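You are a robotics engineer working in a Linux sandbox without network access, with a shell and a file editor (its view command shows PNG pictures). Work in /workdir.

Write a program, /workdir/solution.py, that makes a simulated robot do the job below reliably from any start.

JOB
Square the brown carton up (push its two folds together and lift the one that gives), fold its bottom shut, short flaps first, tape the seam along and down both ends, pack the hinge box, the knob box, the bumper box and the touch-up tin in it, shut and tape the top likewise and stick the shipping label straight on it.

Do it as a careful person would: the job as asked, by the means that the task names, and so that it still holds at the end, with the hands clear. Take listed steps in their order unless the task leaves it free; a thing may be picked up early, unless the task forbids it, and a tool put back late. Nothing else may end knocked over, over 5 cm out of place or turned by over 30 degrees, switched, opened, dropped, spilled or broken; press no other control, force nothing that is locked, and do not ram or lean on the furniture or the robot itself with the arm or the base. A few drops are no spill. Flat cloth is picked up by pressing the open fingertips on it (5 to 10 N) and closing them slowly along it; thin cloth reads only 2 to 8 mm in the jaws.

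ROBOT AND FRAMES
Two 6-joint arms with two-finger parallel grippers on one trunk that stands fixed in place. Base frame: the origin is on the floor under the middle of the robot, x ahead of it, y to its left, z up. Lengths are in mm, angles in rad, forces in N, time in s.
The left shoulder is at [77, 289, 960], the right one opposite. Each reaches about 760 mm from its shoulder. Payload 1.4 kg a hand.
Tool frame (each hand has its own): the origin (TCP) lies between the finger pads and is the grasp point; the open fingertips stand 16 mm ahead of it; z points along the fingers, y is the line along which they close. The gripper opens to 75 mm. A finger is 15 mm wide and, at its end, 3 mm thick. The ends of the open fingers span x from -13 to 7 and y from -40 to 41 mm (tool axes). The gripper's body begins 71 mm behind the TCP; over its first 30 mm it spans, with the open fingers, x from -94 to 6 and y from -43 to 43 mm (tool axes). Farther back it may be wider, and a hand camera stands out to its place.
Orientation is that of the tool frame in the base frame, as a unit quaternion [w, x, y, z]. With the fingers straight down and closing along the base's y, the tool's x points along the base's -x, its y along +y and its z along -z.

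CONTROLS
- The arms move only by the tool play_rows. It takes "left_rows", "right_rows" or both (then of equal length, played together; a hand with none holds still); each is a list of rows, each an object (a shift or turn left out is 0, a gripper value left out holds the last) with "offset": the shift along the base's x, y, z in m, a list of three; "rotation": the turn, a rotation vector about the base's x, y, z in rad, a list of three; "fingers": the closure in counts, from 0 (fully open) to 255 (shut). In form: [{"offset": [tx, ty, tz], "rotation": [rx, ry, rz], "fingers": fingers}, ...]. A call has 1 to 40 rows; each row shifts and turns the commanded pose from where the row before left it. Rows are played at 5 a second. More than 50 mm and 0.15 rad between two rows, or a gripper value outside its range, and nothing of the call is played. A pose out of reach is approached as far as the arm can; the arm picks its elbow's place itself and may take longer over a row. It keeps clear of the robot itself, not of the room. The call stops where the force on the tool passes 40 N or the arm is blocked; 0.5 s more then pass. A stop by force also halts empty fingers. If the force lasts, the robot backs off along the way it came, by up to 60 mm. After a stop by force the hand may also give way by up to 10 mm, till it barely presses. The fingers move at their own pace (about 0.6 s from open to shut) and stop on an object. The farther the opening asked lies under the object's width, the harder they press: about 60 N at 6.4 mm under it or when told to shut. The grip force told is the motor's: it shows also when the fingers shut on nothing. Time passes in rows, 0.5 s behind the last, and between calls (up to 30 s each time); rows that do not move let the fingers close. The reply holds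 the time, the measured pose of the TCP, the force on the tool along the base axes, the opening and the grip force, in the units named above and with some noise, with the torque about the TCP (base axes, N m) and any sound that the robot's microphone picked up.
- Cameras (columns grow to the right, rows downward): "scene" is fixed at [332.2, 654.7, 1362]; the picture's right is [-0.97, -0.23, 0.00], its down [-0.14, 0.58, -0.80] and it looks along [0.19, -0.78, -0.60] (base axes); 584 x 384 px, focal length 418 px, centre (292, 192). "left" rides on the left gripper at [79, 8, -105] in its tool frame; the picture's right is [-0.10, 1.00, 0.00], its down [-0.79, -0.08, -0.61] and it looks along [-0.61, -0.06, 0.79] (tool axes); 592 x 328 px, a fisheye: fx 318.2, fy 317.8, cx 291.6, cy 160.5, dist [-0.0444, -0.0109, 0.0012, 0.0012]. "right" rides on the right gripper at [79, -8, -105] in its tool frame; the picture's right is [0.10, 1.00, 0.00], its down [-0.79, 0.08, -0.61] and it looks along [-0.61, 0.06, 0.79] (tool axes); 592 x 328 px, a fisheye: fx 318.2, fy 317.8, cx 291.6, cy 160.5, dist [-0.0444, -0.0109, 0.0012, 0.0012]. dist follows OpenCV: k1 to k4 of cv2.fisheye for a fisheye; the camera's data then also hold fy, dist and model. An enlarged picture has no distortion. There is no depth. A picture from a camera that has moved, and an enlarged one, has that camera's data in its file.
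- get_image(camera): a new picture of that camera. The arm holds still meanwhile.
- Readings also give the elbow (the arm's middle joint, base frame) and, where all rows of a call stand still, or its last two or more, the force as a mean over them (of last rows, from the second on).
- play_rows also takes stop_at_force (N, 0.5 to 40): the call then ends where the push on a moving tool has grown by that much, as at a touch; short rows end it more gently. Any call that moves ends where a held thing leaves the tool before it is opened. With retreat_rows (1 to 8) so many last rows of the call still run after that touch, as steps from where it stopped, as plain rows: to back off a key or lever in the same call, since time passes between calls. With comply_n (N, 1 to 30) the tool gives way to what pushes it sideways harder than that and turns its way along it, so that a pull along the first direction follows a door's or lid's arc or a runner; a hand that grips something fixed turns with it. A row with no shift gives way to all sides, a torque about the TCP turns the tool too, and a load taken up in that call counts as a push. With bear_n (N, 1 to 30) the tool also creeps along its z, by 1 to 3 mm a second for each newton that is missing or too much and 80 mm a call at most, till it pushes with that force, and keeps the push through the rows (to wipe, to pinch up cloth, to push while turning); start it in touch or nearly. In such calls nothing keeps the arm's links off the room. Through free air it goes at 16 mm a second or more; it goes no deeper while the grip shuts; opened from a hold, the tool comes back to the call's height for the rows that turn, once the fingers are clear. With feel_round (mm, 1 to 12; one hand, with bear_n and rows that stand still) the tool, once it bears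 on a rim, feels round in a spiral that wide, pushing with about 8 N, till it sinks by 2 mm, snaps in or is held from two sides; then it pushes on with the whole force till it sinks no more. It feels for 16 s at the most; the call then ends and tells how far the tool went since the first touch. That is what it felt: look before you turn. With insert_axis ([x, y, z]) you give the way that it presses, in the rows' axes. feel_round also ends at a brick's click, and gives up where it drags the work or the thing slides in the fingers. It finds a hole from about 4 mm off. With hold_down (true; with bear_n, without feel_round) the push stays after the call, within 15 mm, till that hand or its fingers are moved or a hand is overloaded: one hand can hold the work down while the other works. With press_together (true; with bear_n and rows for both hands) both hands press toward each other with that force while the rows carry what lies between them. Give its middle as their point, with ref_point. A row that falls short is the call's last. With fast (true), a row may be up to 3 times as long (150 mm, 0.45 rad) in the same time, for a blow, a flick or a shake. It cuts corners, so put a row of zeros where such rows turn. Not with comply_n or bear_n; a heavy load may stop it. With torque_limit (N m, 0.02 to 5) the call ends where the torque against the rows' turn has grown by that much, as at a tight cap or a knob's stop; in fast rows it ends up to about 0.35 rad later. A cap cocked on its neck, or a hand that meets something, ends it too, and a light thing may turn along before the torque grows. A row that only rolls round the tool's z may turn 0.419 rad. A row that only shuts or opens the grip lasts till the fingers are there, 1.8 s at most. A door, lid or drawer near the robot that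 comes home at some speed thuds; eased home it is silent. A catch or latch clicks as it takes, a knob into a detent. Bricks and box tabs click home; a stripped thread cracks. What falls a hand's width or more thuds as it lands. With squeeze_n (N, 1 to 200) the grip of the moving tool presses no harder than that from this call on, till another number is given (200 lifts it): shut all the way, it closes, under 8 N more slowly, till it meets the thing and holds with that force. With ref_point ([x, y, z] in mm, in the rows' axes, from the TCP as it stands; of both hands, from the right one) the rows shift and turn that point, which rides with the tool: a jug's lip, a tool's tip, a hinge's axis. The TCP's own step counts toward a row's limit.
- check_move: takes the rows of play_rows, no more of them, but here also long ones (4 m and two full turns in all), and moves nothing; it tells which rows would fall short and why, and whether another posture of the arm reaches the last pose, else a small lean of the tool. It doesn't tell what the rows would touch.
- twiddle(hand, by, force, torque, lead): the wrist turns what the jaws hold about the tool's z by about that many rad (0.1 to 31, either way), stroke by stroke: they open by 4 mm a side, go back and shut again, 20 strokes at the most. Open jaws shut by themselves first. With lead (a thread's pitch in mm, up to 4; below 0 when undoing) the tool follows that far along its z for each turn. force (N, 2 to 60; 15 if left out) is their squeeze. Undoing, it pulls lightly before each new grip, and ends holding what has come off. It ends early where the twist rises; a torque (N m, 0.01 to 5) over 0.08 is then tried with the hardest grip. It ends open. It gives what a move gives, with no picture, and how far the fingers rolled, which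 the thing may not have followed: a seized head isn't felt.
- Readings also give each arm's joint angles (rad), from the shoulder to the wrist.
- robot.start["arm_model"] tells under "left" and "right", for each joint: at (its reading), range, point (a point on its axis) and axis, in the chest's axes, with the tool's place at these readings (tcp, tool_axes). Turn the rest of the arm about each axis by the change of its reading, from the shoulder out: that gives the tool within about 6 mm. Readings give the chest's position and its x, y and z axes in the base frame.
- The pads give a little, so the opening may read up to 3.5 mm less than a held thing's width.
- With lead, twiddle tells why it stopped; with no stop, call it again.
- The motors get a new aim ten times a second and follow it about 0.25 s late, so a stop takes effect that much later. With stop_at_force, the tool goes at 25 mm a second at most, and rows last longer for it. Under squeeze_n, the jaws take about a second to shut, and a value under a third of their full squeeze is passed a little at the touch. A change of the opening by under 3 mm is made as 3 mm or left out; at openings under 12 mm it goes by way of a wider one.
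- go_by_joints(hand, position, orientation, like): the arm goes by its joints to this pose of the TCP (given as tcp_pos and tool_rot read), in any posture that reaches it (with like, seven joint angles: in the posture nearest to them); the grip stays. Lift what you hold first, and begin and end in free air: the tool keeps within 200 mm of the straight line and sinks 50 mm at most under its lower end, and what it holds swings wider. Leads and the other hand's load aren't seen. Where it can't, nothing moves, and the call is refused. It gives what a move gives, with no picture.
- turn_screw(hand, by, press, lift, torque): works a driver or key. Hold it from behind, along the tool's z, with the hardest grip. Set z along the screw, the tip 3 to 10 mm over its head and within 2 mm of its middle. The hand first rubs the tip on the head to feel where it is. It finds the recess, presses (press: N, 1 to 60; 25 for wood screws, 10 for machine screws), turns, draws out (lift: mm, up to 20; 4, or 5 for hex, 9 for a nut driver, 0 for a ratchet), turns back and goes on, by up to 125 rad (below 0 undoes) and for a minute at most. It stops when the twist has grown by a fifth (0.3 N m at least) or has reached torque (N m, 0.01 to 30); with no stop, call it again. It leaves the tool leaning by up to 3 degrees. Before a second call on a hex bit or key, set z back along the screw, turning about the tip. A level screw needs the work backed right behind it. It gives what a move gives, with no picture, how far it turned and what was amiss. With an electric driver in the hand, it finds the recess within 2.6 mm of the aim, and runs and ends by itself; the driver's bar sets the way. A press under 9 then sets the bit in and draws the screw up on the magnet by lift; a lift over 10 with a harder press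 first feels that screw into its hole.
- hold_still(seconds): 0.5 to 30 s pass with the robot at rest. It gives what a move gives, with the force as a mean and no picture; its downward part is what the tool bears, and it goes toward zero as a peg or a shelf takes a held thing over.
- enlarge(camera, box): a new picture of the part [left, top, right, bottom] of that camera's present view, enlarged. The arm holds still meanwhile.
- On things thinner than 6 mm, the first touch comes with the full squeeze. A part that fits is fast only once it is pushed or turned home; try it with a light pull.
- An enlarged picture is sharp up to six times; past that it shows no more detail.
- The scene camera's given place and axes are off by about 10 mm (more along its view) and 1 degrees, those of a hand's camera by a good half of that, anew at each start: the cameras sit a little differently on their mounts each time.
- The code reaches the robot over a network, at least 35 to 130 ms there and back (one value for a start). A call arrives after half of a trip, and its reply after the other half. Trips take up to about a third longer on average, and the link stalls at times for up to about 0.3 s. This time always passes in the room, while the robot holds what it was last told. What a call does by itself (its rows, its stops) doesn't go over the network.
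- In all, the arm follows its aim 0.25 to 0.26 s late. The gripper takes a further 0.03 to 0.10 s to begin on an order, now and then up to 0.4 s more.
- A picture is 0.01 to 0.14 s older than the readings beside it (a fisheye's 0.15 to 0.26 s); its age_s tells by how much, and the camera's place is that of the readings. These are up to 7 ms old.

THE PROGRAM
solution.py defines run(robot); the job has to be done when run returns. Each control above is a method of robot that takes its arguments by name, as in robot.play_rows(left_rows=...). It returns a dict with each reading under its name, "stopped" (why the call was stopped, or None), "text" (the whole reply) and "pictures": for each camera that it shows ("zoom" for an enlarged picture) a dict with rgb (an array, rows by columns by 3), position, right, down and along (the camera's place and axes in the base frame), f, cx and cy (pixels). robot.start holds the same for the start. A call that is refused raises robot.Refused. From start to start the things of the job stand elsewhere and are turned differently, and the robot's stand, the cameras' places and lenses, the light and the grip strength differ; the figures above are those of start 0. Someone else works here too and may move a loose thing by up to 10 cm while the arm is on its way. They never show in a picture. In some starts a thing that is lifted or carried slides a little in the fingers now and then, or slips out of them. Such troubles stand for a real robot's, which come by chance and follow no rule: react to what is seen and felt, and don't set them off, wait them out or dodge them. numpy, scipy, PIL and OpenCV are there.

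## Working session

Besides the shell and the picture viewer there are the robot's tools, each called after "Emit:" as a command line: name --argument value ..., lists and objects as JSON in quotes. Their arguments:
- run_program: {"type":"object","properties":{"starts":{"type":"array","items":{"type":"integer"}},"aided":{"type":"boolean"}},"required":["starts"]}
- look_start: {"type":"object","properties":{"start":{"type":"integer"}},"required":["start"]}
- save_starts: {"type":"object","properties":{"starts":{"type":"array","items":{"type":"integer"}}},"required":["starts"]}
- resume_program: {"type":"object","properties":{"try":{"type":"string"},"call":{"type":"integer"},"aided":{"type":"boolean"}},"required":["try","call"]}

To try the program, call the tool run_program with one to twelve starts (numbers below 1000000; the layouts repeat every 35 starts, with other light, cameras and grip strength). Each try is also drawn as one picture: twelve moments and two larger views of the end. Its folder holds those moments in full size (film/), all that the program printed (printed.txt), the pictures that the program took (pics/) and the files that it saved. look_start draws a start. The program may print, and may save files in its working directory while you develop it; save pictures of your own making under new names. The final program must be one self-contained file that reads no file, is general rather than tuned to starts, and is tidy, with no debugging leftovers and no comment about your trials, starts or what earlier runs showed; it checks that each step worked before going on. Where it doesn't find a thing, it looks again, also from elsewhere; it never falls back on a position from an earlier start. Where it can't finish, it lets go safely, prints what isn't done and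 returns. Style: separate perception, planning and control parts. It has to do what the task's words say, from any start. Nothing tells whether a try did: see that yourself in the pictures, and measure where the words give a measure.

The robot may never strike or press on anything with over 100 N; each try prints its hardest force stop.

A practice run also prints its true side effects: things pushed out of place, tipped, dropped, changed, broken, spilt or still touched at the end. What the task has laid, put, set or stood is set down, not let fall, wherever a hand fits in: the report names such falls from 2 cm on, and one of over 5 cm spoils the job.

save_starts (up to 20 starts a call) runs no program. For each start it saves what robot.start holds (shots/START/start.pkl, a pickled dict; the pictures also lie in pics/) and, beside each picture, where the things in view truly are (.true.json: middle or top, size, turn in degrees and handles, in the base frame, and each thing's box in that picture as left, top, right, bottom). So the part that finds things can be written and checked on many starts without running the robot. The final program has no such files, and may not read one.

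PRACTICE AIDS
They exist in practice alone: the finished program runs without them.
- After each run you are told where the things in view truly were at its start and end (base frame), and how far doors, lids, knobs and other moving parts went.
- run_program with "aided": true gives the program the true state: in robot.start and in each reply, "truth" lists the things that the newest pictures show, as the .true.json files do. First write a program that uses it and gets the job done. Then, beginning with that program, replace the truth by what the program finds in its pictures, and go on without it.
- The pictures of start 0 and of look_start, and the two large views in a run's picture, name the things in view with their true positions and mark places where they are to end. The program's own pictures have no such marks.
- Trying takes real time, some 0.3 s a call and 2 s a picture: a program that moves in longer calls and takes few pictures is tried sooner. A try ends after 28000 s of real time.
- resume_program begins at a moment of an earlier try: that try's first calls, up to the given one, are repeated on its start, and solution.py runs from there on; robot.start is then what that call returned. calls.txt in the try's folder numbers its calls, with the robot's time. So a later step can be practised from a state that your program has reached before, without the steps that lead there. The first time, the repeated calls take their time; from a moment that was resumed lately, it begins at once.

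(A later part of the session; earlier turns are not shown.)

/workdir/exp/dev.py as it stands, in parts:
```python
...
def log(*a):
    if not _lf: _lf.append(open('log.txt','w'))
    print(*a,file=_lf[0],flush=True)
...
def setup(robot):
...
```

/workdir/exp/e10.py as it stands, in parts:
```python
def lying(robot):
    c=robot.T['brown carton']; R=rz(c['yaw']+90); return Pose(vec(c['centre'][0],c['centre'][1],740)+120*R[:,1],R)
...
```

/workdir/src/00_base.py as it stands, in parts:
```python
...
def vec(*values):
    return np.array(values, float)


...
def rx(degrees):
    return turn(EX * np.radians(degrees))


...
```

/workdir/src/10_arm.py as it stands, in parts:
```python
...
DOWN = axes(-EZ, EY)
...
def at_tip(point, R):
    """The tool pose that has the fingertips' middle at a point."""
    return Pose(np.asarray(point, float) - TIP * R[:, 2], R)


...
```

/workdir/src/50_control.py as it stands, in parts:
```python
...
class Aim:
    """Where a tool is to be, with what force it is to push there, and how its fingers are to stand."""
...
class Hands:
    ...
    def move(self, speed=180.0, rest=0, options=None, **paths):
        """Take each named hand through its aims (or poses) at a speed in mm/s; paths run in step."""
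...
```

```bash
cd /workdir && ./last . 3 0.65 | sed 's/[BFLR][BT]F=-*0 //g' | grep -v ' l aim' | tail -n +6
```

```text
#9 t15.2 r aim [ 426.  -168.2  772.8] err [1.4 3.1 0.1] [ 0.9 -0.3  0.3] F [ 0.1 -8.2 -4.4] w 0.0
  T#10  BW=178 LW=2 C=[427.0, 123.0, 752.0] yaw -89.0 tilt 5
#11 t17.0 r aim [ 426.  -168.2  772.8] err [0.4 5.1 2.2] [ 1.2 -0.2  0.3] F [ -0.6 -14.2  -3.6] w 0.0
BW=178 LW=2 C=[427.0, 123.0, 752.0] yaw -89.0 tilt 5
#12 t18.6 r aim [ 426.  -168.2  772.8] err [0.1 5.1 2.5] [ 1.1 -0.2  0.3] F [ -0.7 -13.3  -3.2] w 0.0
BW=178 LW=2 C=[427.0, 123.0, 752.0] yaw -89.0 tilt 5
#13 t20.4 r aim [ 426.  -168.2  772.8] err [-0.2  8.1  3.8] [ 1.6 -0.1  0.5] F [  0.1 -16.8  -3.1] w 0.0
BW=178 LW=2 C=[428.0, 125.0, 752.0] yaw -89.0 tilt 5
#14 t22.0 r aim [ 426.  -168.2  772.8] err [0.  8.7 4.2] [ 1.7 -0.2  0.6] F [ -0.8 -15.7  -2. ] w 0.0
BW=178 LW=2 C=[428.0, 126.0, 753.0] yaw -89.0 tilt 5
#15 t24.0 r aim [ 426.  -168.2  772.8] err [0.8 5.8 4. ] [ 1.2 -0.2  0.4] F [ 0.6 -8.2 -2.5] w 0.0
BW=178 LW=2 C=[428.0, 126.0, 753.0] yaw -89.0 tilt 5
#16 t31.2 r aim [426.   34.4 897.9] err [-12.4 -15.1 -29.1] [-5.1  3.7 -0.6] F [7.8 0.9 0.3] w 23.8
  T#17  FBF=1 BW=84 LW=96 C=[423.0, 139.0, 745.0] yaw -93.0 tilt 1
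#18 t32.3 r aim [426.   52.2 898.7] err [-13.  -17.7 -31.4] [-5.1  3.7 -0.4] F [-6.3 -5.1 -1.1] w 35.7
FBF=1 BW=77 LW=103 C=[422.0, 139.0, 748.0] yaw -93.0 tilt 2
  T#20  FBF=1 BW=118 LW=62 C=[413.0, 245.0, 742.0] yaw -89.0 tilt 0
#21 t39.1 r aim [426.  142.9 833.3] err [-15.5 -46.2 -41.5] [-9.2  5.2 -1.1] F [-6.2 -9.6  2.6] w 35.7
  T#22  FBF=1 BW=91 LW=89 C=[411.0, 246.0, 742.0] yaw -91.0 tilt 0
#23 t44.2 r aim [420.  -36.1 937.3] err [ 0.1 -0.5  1. ] [ 0.3 -0.1 -0.1] F [-2.6 -0.4 -3.3] w 0.0
  T#24  FBF=1 FTF=1 BW=145 LW=35 C=[411.0, 249.0, 742.0] yaw -91.0 tilt 0
```

```bash
cd /workdir && { sed -n 1,2p exp/e10.py; cat <<'E'
def run(robot):
    robot,H=setup(robot)
    def th():
        T=robot.now
        return T['left wall']['now'] if 'left wall' in T else 180-T['back wall']['now']
    def stop(f,tilt=45,dy=0,dz=0): return Aim(L@at_tip([0,5+dy,dz],rx(-tilt)@DOWN),L.R@vec(0,-f*0.6,-(5+f*0.2)*(dz==0)),0)
    def K(h,f,tilt,dy=0): return Aim(L@at_tip([0,-np.sqrt(414**2-h*h)-dy,h],rx(tilt)@DOWN),L.R@vec(0,f,-f*h/414),0)
    for f,tr,tl in ((8,14,42),(14,14,42),(20,14,42),(8,28,42),(14,28,42),(8,3,42),(14,3,42),(8,14,15),(14,14,15),(14,28,15),(14,14,28),(20,20,28)):
        robot.get_image(camera='scene'); L=lying(robot); out=[th()]
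        H.move(left=stop(0,tl,3,1),right=K(0,0,tr,6),speed=100)
        H.move(left=[stop(0,tl),stop(f,tl)],right=[K(0,0,tr),K(0,f,tr)],speed=80)
        for h in range(15,106,15):
            H.move(right=K(h,f,tr),speed=60); out.append(th())
            if th()>6: break
        log('RES',f,tr,tl,out,'tilt',robot.T['brown carton']['tilt'])
        H.move(left=stop(2,tl),right=K(h,2,tr),speed=150); H.move(right=[K(0,0,tr),K(0,0,tr,10)],speed=80)
        if th()>2.2:
            H.move(left=[stop(0,15,10,30),stop(0,15,-170,30),Aim(stop(0,15,-170,12).pose,(0,0,-5)),stop(0,15,-170,35),stop(0,15,15,35),stop(0,15,15,1)],speed=150)
E
} > exp/e11.py; ./mk e11 023_start8 7
```

```text
dry ok, rows 373
```

Emit:
resume_program --try "023_start8" --call 7 --aided true

```text
start 8: the program ran to its end; ended at 158 s after 138 calls; force stops 0; side effects: parcel is still touched; picture: runs/024_start8/film.png
truly, at the start (base frame, mm): brown carton middle [425.0, 155.0, 742.0], turned -90.0 degrees; hinge box middle [325.0, -199.0, 762.0], turned -158.0 degrees; brown carton inside top [380.0, 155.0, 828.0], turned -90.0 degrees; knob box middle [343.0, -383.0, 765.0], turned -12.0 degrees; bumper box middle [368.0, -297.0, 754.0], turned 104.0 degrees; touch-up tin middle [454.0, -314.0, 758.0], turned -143.0 degrees; shipping label middle [615.0, -260.0, 815.0], turned -90.0 degrees; brown carton front bottom flap middle [331.0, 155.0, 742.0], turned to 0.0 degrees (shut 90.0, open 0.0); brown carton left bottom flap middle [335.0, 190.0, 749.0], turned to 0.0 degrees (shut 90.0, open 0.0); brown carton back bottom flap middle [331.0, -15.0, 752.0], turned to 0.0 degrees (shut 90.0, open 0.0); brown carton left wall middle [425.0, 190.0, 749.0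], turned to 2.0 degrees (shut 90.0, open 0.0); brown carton back wall middle [425.0, -15.0, 752.0], turned to 178.0 degrees (shut 90.0, open 0.0); brown carton front top flap middle [519.0, 155.0, 742.0], turned to 0.0 degrees (shut 90.0, open 0.0); brown carton left top flap middle [515.0, 190.0, 749.0], turned to 0.0 degrees (shut 90.0, open 0.0); brown carton back top flap middle [519.0, -15.0, 752.0], turned to 0.0 degrees (shut 90.0, open 0.0); red tape gun middle [444.0, 402.0, 769.0], turned 5.0 degrees
truly, at the end (base frame, mm): hinge box middle [324.0, -204.0, 762.0], turned -163.0 degrees; brown carton inside top [354.0, 127.0, 829.0], turned -91.0 degrees; knob box middle [343.0, -383.0, 765.0], turned -12.0 degrees; bumper box middle [368.0, -297.0, 754.0], turned 104.0 degrees; touch-up tin middle [454.0, -314.0, 758.0], turned -143.0 degrees; shipping label middle [615.0, -260.0, 815.0], turned -90.0 degrees; brown carton left wall middle [399.0, 161.0, 749.0], turned to 2.0 degrees (shut 90.0, open 0.0); brown carton right wall middle [396.0, -79.0, 745.0], turned to 2.0 degrees (shut 90.0, open 0.0); brown carton left top flap middle [489.0, 160.0, 748.0], turned to 0.2 degrees (shut 90.0, open 0.0); brown carton back wall middle [396.0, -44.0, 752.0], turned to 178.0 degrees (shut 90.0, open 0.0); brown carton front top flap middle [492.0, 125.0, 742.0], turned to 0.0 degrees (shut 90.0, open 0.0); brown carton left bottom flap middle [309.0, 162.0, 748.0], turned to 0.2 degrees (shut 90.0, open 0.0); brown carton right bottom flap middle [306.0, -78.0, 745.0], turned to -0.1 degrees (shut 90.0, open 0.0); brown carton back top flap middle [490.0, -45.0, 751.0], turned to 0.5 degrees (shut 90.0, open 0.0); red tape gun middle [444.0, 402.0, 769.0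], turned 5.0 degrees; brown carton front bottom flap middle [305.0, 127.0, 742.0], turned to 0.1 degrees (shut 90.0, open 0.0)
truly, parts that move: brown carton front bottom flap turns from 90 (shut) to 0 (open) degrees: 0 at the start, 0 to 0.3 on the way, 0.1 at the end; brown carton left bottom flap turns from 90 (shut) to 0 (open) degrees: 0 at the start, 0 to 0.2 on the way, 0.2 at the end; brown carton back bottom flap turns from 90 (shut) to 0 (open) degrees: 0 at the start, 0 to 0.5 on the way, 0.5 at the end; brown carton left wall turns from 90 (shut) to 0 (open) degrees: 2 at the start, 2 to 6.7 on the way, 2 at the end; brown carton back wall turns from 90 (shut) to 0 (open) degrees: 178 at the start, 173.3 to 178 on the way, 178 at the end; brown carton front top flap turns from 90 (shut) to 0 (open) degrees: 0 at the start, 0 to 0.3 on the way, 0 at the end; brown carton left top flap turns from 90 (shut) to 0 (open) degrees: 0 at the start, 0 to 0.2 on the way, 0.2 at the end; brown carton back top flap turns from 90 (shut) to 0 (open) degrees: 0 at the start, 0 to 0.5 on the way, 0.5 at the end
```

```bash
cd /workdir && ./last 'RES|TEXT'
```

```text
runs/024_start8/
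RES 8 14 42 [2.0, 2.0, 2.0, 2.0, 2.0, 2.0, 2.0, 2.0] tilt 0
RES 14 14 42 [2.0, 2.0, 2.0, 2.0, 2.0, 2.0, 2.0, 2.0] tilt 0
RES 20 14 42 [2.0, 2.0, 2.0, 2.0, 2.0, 2.0, 2.0, 2.0] tilt 0
RES 8 28 42 [2.0, 2.0, 2.0, 2.0, 2.0, 2.0, 2.0, 2.0] tilt 0
RES 14 28 42 [2.0, 2.0, 2.0, 2.0, 2.0, 2.0, 2.0, 2.0] tilt 0
RES 8 3 42 [2.0, 2.0, 2.0, 2.0, 2.0, 2.0, 2.0, 2.0] tilt 0
RES 14 3 42 [2.0, 2.0, 2.0, 2.0, 2.0, 2.0, 2.0, 2.0] tilt 0
RES 8 14 15 [2.0, 2.0, 2.0, 2.0, 2.0, 2.0, 2.0, 2.0] tilt 0
RES 14 14 15 [2.0, 2.0, 2.0, 2.0, 2.0, 2.0, 2.0, 2.0] tilt 0
RES 14 28 15 [2.0, 6.7] tilt 0
RES 14 14 28 [2.0, 2.0, 2.0, 2.0, 2.0, 2.0, 2.0, 2.0] tilt 0
RES 20 20 28 [2.0, 2.0, 2.0, 2.0, 2.0, 2.0, 2.0, 2.0] tilt 0
```

```bash
cd /workdir && ls && wc -l src/* exp/* && cat mk last
```

```text
__pycache__
dry.py
exp
last
mk
mont.py
pics
runs
shots
solution.py
src
start0
tile.py
v
   99 src/00_base.py
  124 src/10_arm.py
  123 src/50_control.py
   70 exp/dev.py
   19 exp/e1.py
   27 exp/e10.py
   20 exp/e11.py
   27 exp/e2.py
   12 exp/e3.py
   12 exp/e3b.py
   19 exp/e3c.py
   24 exp/e4.py
   21 exp/e5.py
   15 exp/e5b.py
   24 exp/e6.py
   18 exp/e7.py
   24 exp/e8.py
   12 exp/e9.py
   48 exp/kin.py
   36 exp/lib0.py
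    3 exp/m.py
   21 exp/s1.py
   11 exp/s2.py
   36 exp/s3.py
   19 exp/s4.py
   25 exp/t.py
   33 exp/t2.py
  922 total
#!/bin/bash
# mk expfile [try call]: build a development solution.py
cd /workdir
{ cat src/[0-8]*.py; if [ -n "$2" ]; then echo "RESUME=('$2',$3)"; else echo "RESUME=None"; fi; cat exp/dev.py exp/$1.py; } > solution.py
python3 -m py_compile solution.py && { [ -n "$NODRY" ] || ./dry.py 2>&1 | tail -12; }
#!/bin/bash
# show log of newest run (filter $1) and montage its pictures ($2 cols, $3 scale)
cd /workdir; rm -f v/a.png; d=$(ls -d runs/*/ | tail -1); echo $d; grep -E "${1:-.}" $d/log.txt | cut -c1-${W:-150}; tail -5 $d/printed.txt; ls $d/st/*.png >/dev/null 2>&1 && ./tile.py v/a.png ${2:-3} ${3:-0.8} $d/st/*.png
```

```bash
cd /workdir && cat src/00_base.py src/10_arm.py src/50_control.py exp/dev.py dry.py
```

```text
"""Erect, tape, pack, close and label a carton with two soft arms."""
import itertools

import cv2
import numpy as np
from scipy import ndimage
from scipy.optimize import least_squares
from scipy.spatial.transform import Rotation

# ----------------------------------------------------------------------------
# Geometry
# ----------------------------------------------------------------------------

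EX, EY, EZ = np.eye(3)


class Failure(Exception):
    """A step did not work and could not be put right."""


def vec(*values):
    return np.array(values, float)


def unit(v):
    v = np.asarray(v, float)
    return v / np.linalg.norm(v)


def turn(rotvec):
    return Rotation.from_rotvec(rotvec).as_matrix()


def turn_vector(matrix):
    return Rotation.from_matrix(matrix).as_rotvec()


def rx(degrees):
    return turn(EX * np.radians(degrees))


def ry(degrees):
    return turn(EY * np.radians(degrees))


def rz(degrees):
    return turn(EZ * np.radians(degrees))


def sind(degrees):
    return np.sin(np.radians(degrees))


def cosd(degrees):
    return np.cos(np.radians(degrees))


def wrap(degrees, period=360.0):
    return (degrees + period / 2) % period - period / 2


class Pose:
    """A rigid frame: origin p (mm) and axes R (columns)."""

    def __init__(self, p=(0, 0, 0), R=None):
        self.p = np.array(p, float)
        self.R = np.eye(3) if R is None else np.array(R, float)

    def __matmul__(self, other):
        return Pose(self.p + self.R @ other.p, self.R @ other.R)

    def __call__(self, points):
        return np.asarray(points, float) @ self.R.T + self.p

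    def inverse(self):
        return Pose(-self.R.T @ self.p, self.R.T)

    def shifted(self, offset):
        return Pose(self.p + offset, self.R)

    def blend(self, other, t):
        return Pose(self.p + t * (other.p - self.p), turn(t * turn_vector(other.R @ self.R.T)) @ self.R)

    def gap(self, other):
        """Distance (mm) and angle (rad) to another frame."""
        return np.linalg.norm(other.p - self.p), np.linalg.norm(turn_vector(other.R @ self.R.T))

    @property
    def yaw(self):
        return np.degrees(np.arctan2(self.R[1, 0], self.R[0, 0]))


def axes(z, y):
    """Tool axes with the fingers along z, closing as nearly as may be along y."""
    z = unit(z)
    y = unit(np.asarray(y, float) - z * np.dot(y, z))
    return np.column_stack([np.cross(y, z), y, z])


# ----------------------------------------------------------------------------
# Model of the arms
# ----------------------------------------------------------------------------

SIDE = {"left": 1, "right": -1}
DOWN = axes(-EZ, EY)
TIP = 16.0
UPPER_ARM, FOREARM, FOREARM_BEND, WRIST, HAND, HAND_OFFSET = 264.0, 252.2, 0.2402, 74.0, 166.3, 44.1
JOINT_RANGE = np.array([[-2.58, 3.02], [-1.536, 2.059], [0.035, 3.054],
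                        [-1.536, 1.536], [0.035, 3.107], [-2.059, 2.059]])
JOINT_STIFFNESS = vec(80, 80, 80, 11, 11, 11)
JOINT_LAG = vec(8.3, 10, 10, 20, 17, 13) / 1000
JOINT_LAG_PER_NM = vec(0, 2, 2, 0, 0, 0) / 1000


def at_tip(point, R):
    """The tool pose that has the fingertips' middle at a point."""
    return Pose(np.asarray(point, float) - TIP * R[:, 2], R)


def arm_chain(hand, q):
    """Tool pose, and a point and the axis of each joint, at the joint angles q."""
    side = SIDE[hand]
    out = vec(np.cos(q[0]), -side * np.sin(q[0]), 0)
    across = vec(-out[1], out[0], 0)

    def along(angle):
        return np.sin(angle) * out + np.cos(angle) * EZ

    pitch, swing, roll = q[1] + q[2] + q[3], side * (q[4] - np.pi / 2), -side * q[5]
    z = np.cos(swing) * along(pitch) + np.sin(swing) * across
    x0 = along(pitch + np.pi / 2)
    y0 = np.cos(swing) * across - np.sin(swing) * along(pitch)
    x, y = np.cos(roll) * x0 + np.sin(roll) * y0, np.cos(roll) * y0 - np.sin(roll) * x0
    foot = vec(60, 300 * side, 960)
    shoulder = foot + 20 * out
    elbow = shoulder + UPPER_ARM * along(q[1])
    wrist = elbow + FOREARM * along(q[1] + q[2] - FOREARM_BEND)
    knuckle = wrist + WRIST * along(pitch)
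    tool = Pose(knuckle + HAND * z + HAND_OFFSET * x, np.column_stack([x, y, z]))
    return (tool, np.array([foot, shoulder, elbow, wrist, knuckle, knuckle]),
            np.array([-side * EZ, across, across, across, -side * x0, -side * z]))


def arm_joints(hand, tool):
    """Joint angles for a tool pose, and their margin (rad) to the limits; below 0 it is out of reach."""
    side, z = SIDE[hand], tool.R[:, 2]
    knuckle = tool.p - HAND * z - HAND_OFFSET * tool.R[:, 0] - vec(60, 300 * side, 960)
    heading = np.arctan2(knuckle[1], knuckle[0])
    out = vec(np.cos(heading), np.sin(heading), 0)
    across = vec(-out[1], out[0], 0)
    pitch = np.arctan2(z @ out, z[2]) % (2 * np.pi)
    swing = np.arcsin(np.clip(z @ across, -1, 1))
    reach, height = knuckle @ out - WRIST * np.sin(pitch) - 20, knuckle[2] - WRIST * np.cos(pitch)
    span = np.hypot(reach, height)
    bend = np.arccos(np.clip((span ** 2 - UPPER_ARM ** 2 - FOREARM ** 2) / (2 * UPPER_ARM * FOREARM), -1, 1))
    lean = np.arctan2(reach, height) - np.arctan2(FOREARM * np.sin(bend), UPPER_ARM + FOREARM * np.cos(bend))
    x0 = np.cos(pitch) * out - np.sin(pitch) * EZ
    roll = np.arctan2(-x0 @ tool.R[:, 1], x0 @ tool.R[:, 0])
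    q = vec(-side * heading, lean, bend + FOREARM_BEND, pitch - lean - bend - FOREARM_BEND,
            np.pi / 2 + side * swing, -side * roll)
    margin = min((q - JOINT_RANGE[:, 0]).min(), (JOINT_RANGE[:, 1] - q).min(), (UPPER_ARM + FOREARM - span) / 150)
    return q, margin


def joint_torques(hand, q, point, force):
    """Torques (N m) with which the joints exert a force at a point given in the tool frame."""
    tool, points, joint_axes = arm_chain(hand, q)
    return np.cross(joint_axes, tool(point) - points) @ force / 1000


def weight_torques(hand, q):
    """Torques (N m) that the arm's own weight puts on the joints."""
    tool, points, joint_axes = arm_chain(hand, q)
    masses = ((1, 1.47, (points[1] + points[2]) / 2), (2, 0.98, (points[2] + points[3]) / 2),
              (3, 0.47, 0.2 * points[3] + 0.8 * points[4] + 55 * SIDE[hand] * joint_axes[4]),
              (4, 0.4, points[4]), (5, 0.7, tool((-34, 0, -86))))
    torques = np.zeros(6)
    for link, mass, centre in masses:
        torques[:link + 1] -= 9.81e-3 * mass * np.cross(joint_axes, centre - points)[:link + 1, 2]
    return torques


def spheres_along(start, end, radius, count):
    return np.column_stack([np.linspace(start, end, count), np.linspace(*np.broadcast_to(radius, 2), count)])


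def placed(pose, spheres):
    return np.column_stack([pose(spheres[:, :3]), spheres[:, 3]])


def hand_spheres(width):
    """The gripper's bulk in the tool frame, as rows of x, y, z and radius."""
    parts = [spheres_along((-44, 0, -112), (-44, 0, -170), 33, 3), spheres_along((0, 0, -125), (70, 0, -122), 8, 5),
             [(90, 0, -118, 21)]]
    for side in (-1, 1):
        y = side * width / 2
        parts += [spheres_along((-1, y, 9), (-9, y + side * 6, -62), (7, 15), 5),
                  spheres_along((-14, y, -10), (-68, y + side * 6, -66), (8, 15), 5),
                  spheres_along((-10, side * 28, -86), (-78, side * 28, -86), 18, 4),
                  [(-44 + side * 34, 0, -86, 18)]]
    return np.vstack(parts)


def arm_spheres(hand, q, width):
    """The bulk of a whole arm in the base frame."""
    tool, (_, shoulder, elbow, wrist, knuckle, _), joint_axes = arm_chain(hand, q)
    motor = SIDE[hand] * joint_axes[4]
    crook = elbow + 60 * np.cross(unit(wrist - elbow), joint_axes[1])
    return np.vstack([placed(tool, hand_spheres(width)), spheres_along(knuckle + 40 * motor, knuckle + 70 * motor, 34, 2),
                      spheres_along(wrist, knuckle + 50 * motor, (42, 34), 3), spheres_along(crook, wrist, 36, 7),
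                      spheres_along(shoulder, elbow, 48, 6)])


def sphere_gap(a, b):
    return (np.linalg.norm(a[:, None, :3] - b[:, :3], axis=2) - a[:, 3:] - b[:, 3]).min()


def box_gap(spheres, pose, size):
    """Least distance between spheres and a box with its middle at a pose."""
    beyond = np.abs((spheres[:, :3] - pose.p) @ pose.R) - np.asarray(size) / 2
    return (np.linalg.norm(np.maximum(beyond, 0), axis=1) + np.minimum(beyond.max(1), 0) - spheres[:, 3]).min()


# ----------------------------------------------------------------------------
# Control
# ----------------------------------------------------------------------------

class Aim:
    """Where a tool is to be, with what force it is to push there, and how its fingers are to stand."""

    def __init__(self, pose, force=(0, 0, 0), fingers=None):
        self.pose, self.force, self.fingers = pose, np.array(force, float), fingers

    def blend(self, other, t):
        return Aim(self.pose.blend(other.pose, t), self.force + t * (other.force - self.force), other.fingers)


class Arm:
    """One arm's readings and command, which leads the aim by the joints' friction and give."""

    def __init__(self, hand, reply):
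        self.hand = hand
        self.read(reply)
        self.command = self.reading
        self.aim = Aim(self.pose)
        self.sense = np.zeros(6)
        self.trim = np.zeros(6)
        self.contact = vec(0, 0, TIP)
        self.load = (vec(0, 0, 0), 0.0)

    def read(self, reply):
        w, x, y, z = reply[self.hand + "_tool_rot"]
        self.q = np.delete(np.array(reply[self.hand + "_joint angles"], float), 2)
        self.reading = Pose(reply[self.hand + "_tcp_pos"], Rotation.from_quat([x, y, z, w]).as_matrix())
        self.width = reply[self.hand + "_width"]
        self.force = np.array(reply[self.hand + "_ft_force"], float)

    @property
    def pose(self):
        return self.reading

    @property
    def tip(self):
        return self.pose((0, 0, TIP))

    def joints_for(self, pose):
        return arm_joints(self.hand, pose)

    def command_for(self, aim):
        """Advance to the next aim and give the pose to command for it."""
        before, _ = self.joints_for(self.aim.pose)
        q, margin = self.joints_for(aim.pose)
        if margin < -0.05:
            raise Failure(f"the {self.hand} hand cannot reach {aim.pose.p.round()}")
        self.sense = np.clip(self.sense + (q - before) / 0.003, -1, 1)
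        self.aim = aim
        effort = (joint_torques(self.hand, q, self.contact, aim.force)
                  + joint_torques(self.hand, q, self.load[0], self.load[1] * EZ))
        lag = JOINT_LAG + JOINT_LAG_PER_NM * np.abs(effort - weight_torques(self.hand, q))
        q = q + self.sense * lag + effort / JOINT_STIFFNESS + self.trim
        q = np.clip(q, JOINT_RANGE[:, 0] + 0.03, JOINT_RANGE[:, 1] - 0.03)
        q[2] = max(q[2], FOREARM_BEND + 0.2)
        return arm_chain(self.hand, q)[0]


class Hands:
    """Moves both arms along aims."""

    def __init__(self, robot):
        self.robot = robot
        self.arms = {hand: Arm(hand, robot.start) for hand in SIDE}
        self.left, self.right = self.arms["left"], self.arms["right"]

    def __getitem__(self, hand):
        return self.arms[hand]

    def move(self, speed=180.0, rest=0, options=None, **paths):
        """Take each named hand through its aims (or poses) at a speed in mm/s; paths run in step."""
        paths = {hand: [a if isinstance(a, Aim) else Aim(a) for a in (path if isinstance(path, list) else [path])]
                 for hand, path in paths.items()}
        rows = {hand: [] for hand in paths}
        last = {hand: self[hand].aim for hand in paths}
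        for index in range(max(map(len, paths.values()))):
            goals = {hand: path[min(index, len(path) - 1)] for hand, path in paths.items()}
            count = 1
            for hand, goal in goals.items():
                distance, angle = last[hand].pose.gap(goal.pose)
                push = np.linalg.norm(goal.force - last[hand].force)
                count = max(count, 5 * max(distance, 250 * angle, 3 * push) / speed, angle / 0.135)
            count = int(np.ceil(count - 1e-6))
            for hand, goal in goals.items():
                rows[hand] += [last[hand].blend(goal, (k + 1) / count) for k in range(count)]
            last = goals
        return self.play({hand: aims + [aims[-1]] * rest for hand, aims in rows.items()}, options or {})

    def play(self, aims, options):
        """Play one aim a row; False if the robot stopped on the way."""
        rows = {hand: [] for hand in aims}
        for together in zip(*aims.values()):
            commands = {hand: self[hand].command_for(aim) for hand, aim in zip(aims, together)}
            gaps = np.array([self[hand].command.gap(command) for hand, command in commands.items()])
            parts = int(max(1, np.ceil((gaps / (49.0, 0.149)).max())))
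            for (hand, command), aim in zip(commands.items(), together):
                arm = self[hand]
                row = {"offset": ((command.p - arm.command.p) / parts / 1000).tolist(),
                       "rotation": (turn_vector(command.R @ arm.command.R.T) / parts).tolist()}
                if aim.fingers is not None:
                    row["fingers"] = int(np.clip(round(255 * (1 - aim.fingers / 75)), 0, 255))
                rows[hand] += [row] * parts
                arm.command = command
        for first in range(0, len(next(iter(rows.values()))), 40):
            reply = self.robot.play_rows(**{hand + "_rows": r[first:first + 40] for hand, r in rows.items()}, **options)
            for arm in self.arms.values():
                arm.read(reply)
            if reply["stopped"]:
                for arm in self.arms.values():
                    arm.command, arm.aim, arm.sense = arm.reading, Aim(arm.pose), np.zeros(6)
                return False
        return True

    def grip(self, squeeze=200.0, **widths):
        """Set the opening (mm) of the named hands."""
        aims = {hand: [Aim(self[hand].aim.pose, self[hand].aim.force, width)] * 3 for hand, width in widths.items()}
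        return self.play(aims, {"squeeze_n": squeeze})


# ---- development harness
import pickle, time, json, os, traceback
np.set_printoptions(linewidth=200,suppress=True,precision=1)
class Proxy:
    def __init__(s,robot,n0=0): s._r=robot; s.n=n0; s.start=robot.start; s.Refused=robot.Refused; s.last=robot.start; s.T={}; s._t(robot.start)
    def _t(s,r):
        s.now={t['name'].replace('brown carton ',''):t for t in r.get('truth',[])}; s.T.update(s.now)
    def __getattr__(s,k):
        f=getattr(s._r,k)
        def g(**kw):
            r=f(**kw); s.n+=1; s._t(r)
            if 'time_s' in r: s.last=r
            if r['stopped']: log('  STOP',s.n,r['stopped'])
            for l in r['text'].split('\n'):
                if k=='play_rows' and not l.startswith(('time_s','left_','right_','chest','left joints','right joints','stops so')): log('  TEXT',s.n,l)
            return r
        return g
_lf=[]
def log(*a):
    if not _lf: _lf.append(open('log.txt','w'))
    print(*a,file=_lf[0],flush=True)
def abbr(n): return ''.join(w[0] for w in n.split()).upper()
def tline(T):
    c=T.get('brown carton')
    return ' '.join(f"{abbr(n)}={t['now']:.0f}" for n,t in sorted(T.items(),key=lambda x:x[0].split()[::-1]) if 'now' in t)+(f" C={c['centre']} yaw {c['yaw']} tilt {c['tilt']}" if c else '')
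_play=Hands.play
def play(self,aims,options):
    ok=_play(self,aims,options); r=self.robot
    for h in aims:
        a=self[h]; log(f"#{r.n} t{r.last['time_s']} {h[0]} aim",a.aim.pose(a.contact),'err',a.pose(a.contact)-a.aim.pose(a.contact),np.degrees(turn_vector(a.pose.R@a.aim.pose.R.T)),'F',a.force,'w',a.width)
    pickle.dump(self.arms,open(f'st/{r.n}.pkl','wb'))
    return ok
Hands.play=play
def snap(robot,cam='scene',tag=''):
    r=robot.get_image(camera=cam); log(f'  T#{robot.n}',tag,tline(robot.now)); 
    cv2.imwrite(f'st/{robot.n:03d}_{cam}_{tag}.png',r['pictures'][cam]['rgb'][...,::-1]); return robot.now
def zoomat(robot,P,rad=200,tag=''):
    pic=pickle.load(open('/workdir/exp/scene.pkl','rb')) if 'scene' not in robot.start['pictures'] else robot.start['pictures']['scene']
    d=np.array(P,float)-pic['position']; z=d@pic['along']; u,v=pic['cx']+pic['f']*(d@pic['right'])/z,pic['cy']+pic['f']*(d@pic['down'])/z; s=rad*pic['f']/z
    r=robot.enlarge(camera='scene',box=[int(max(0,u-s*1.52)),int(max(0,v-s)),int(min(584,u+s*1.52)),int(min(384,v+s))]); log(f'  T#{robot.n}',tag,tline(robot.now))
    cv2.imwrite(f'st/{robot.n:03d}_z_{tag}.png',r['pictures']['zoom']['rgb'][...,::-1]); return robot.now
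class _U(pickle.Unpickler):
    def find_class(s,m,n): return globals()[n] if n in globals() and not m.startswith(('numpy','scipy')) else super().find_class(m,n)
def setup(robot):
    import sys,types
    if __name__ not in sys.modules or not hasattr(sys.modules[__name__],'Arm'):
        m=sys.modules.setdefault(__name__,types.ModuleType(__name__)); m.__dict__.update({k:v for k,v in globals().items() if isinstance(v,type)})
    os.makedirs('st',exist_ok=True)
    robot=Proxy(robot,RESUME[1] if RESUME else 0); H=Hands(robot)
    if RESUME:
        n=RESUME[1]
        while not os.path.exists(f'/workdir/runs/{RESUME[0]}/st/{n}.pkl'): n-=1
        for h,a in _U(open(f'/workdir/runs/{RESUME[0]}/st/{n}.pkl','rb')).load().items(): H[h].__dict__.update(a.__dict__)
        robot.start['pictures']['scene']=pickle.load(open(f'/workdir/runs/{RESUME[0]}/st/scene.pkl','rb'))
    pickle.dump(robot.start['pictures']['scene'],open('st/scene.pkl','wb'))
    return robot,H
def handzoom(robot,hand,P,rad,tag=''):
    pic=robot.get_image(camera=hand)['pictures'][hand]
    d=np.array(P,float)-pic['position']; x,y,z=d@pic['right'],d@pic['down'],d@pic['along']; r=np.hypot(x,y); t=np.arctan2(r,z); t*=1-0.0444*t*t
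    u,v=pic['cx']+pic['f']*t*x/r,pic['cy']+pic['f']*t*y/r; s=rad*pic['f']/np.linalg.norm(d)
    box=[int(max(0,u-s*1.5)),int(max(0,v-s)),int(min(592,u+s*1.5)),int(min(328,v+s))]
    if box[2]-box[0]>20 and box[3]-box[1]>20: pic=robot.enlarge(camera=hand,box=box)['pictures']['zoom']
    cv2.imwrite(f'st/{robot.n:03d}_{hand}z_{tag}.png',pic['rgb'][...,::-1])
ROL=vec(140,-50,0)
def gun_at(P,d,psi,eps=0):
    gx=-(cosd(psi)*d+sind(psi)*EZ); gy=-sind(psi)*d+cosd(psi)*EZ
    R=turn(d*np.radians(eps))@np.column_stack([gx,gy,np.cross(gx,gy)]); return Pose(P-R@ROL,R)
def gl(robot):
    t=robot.now.get('red tape gun')
    if t: log('   gun',t['centre'],t['yaw'],t['tilt'],t['handles'])
#!/usr/bin/env python3
"""Kinematic dry run of solution.py against a fake robot."""
import os,sys,pickle,runpy,re,glob,shutil,numpy as np
from scipy.spatial.transform import Rotation as Ro
shutil.rmtree('/tmp/dry',ignore_errors=True); os.makedirs('/tmp/dry'); os.chdir('/tmp/dry')
G=runpy.run_path('/workdir/solution.py'); G=G['run'].__globals__
class Fake:
    class Refused(Exception): pass
    def __init__(s): s.start=pickle.load(open('/workdir/shots/8/start.pkl','rb')); s.start['text']=''; s.start['stopped']=None; import json; s.start['truth']=sum([json.load(open(f))['things'] for f in glob.glob('/workdir/shots/8/pics/*.true.json')],[]); s.rows=0
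    def __getattr__(s,k):
        def f(**kw):
            r=dict(s.start); r['pictures']=dict(r['pictures'],zoom=r['pictures']['scene'])
            s.rows+=max(len(kw.get('left_rows',[])),len(kw.get('right_rows',[])))
            for h,a in HH[0].arms.items():
                r[h+'_tcp_pos']=a.aim.pose.p; r[h+'_tool_rot']=np.roll(Ro.from_matrix(a.aim.pose.R).as_quat(),1)
            return r
        return f
HH=[]; setup=G['setup']
def su(r): x=setup(r); HH.append(x[1]); return x
G['setup']=su; G['DRY']=True
worst={}
jf=G['Arm'].joints_for
def j(self,pose):
    q,m=jf(self,pose); k=(HH[0].robot.n+1,self.hand)
    if m<0.08 and m<worst.get(k,(9,))[0]: worst[k]=(m,q,pose.p)
    return q,max(m,0)
G['Arm'].joints_for=j
f=Fake(); G['run'](f)
for k,(m,q,p) in worst.items(): print('TIGHT',k,round(m,2),' '.join('%.2f'%x for x in q),p.round())
print('dry ok, rows',f.rows)
```

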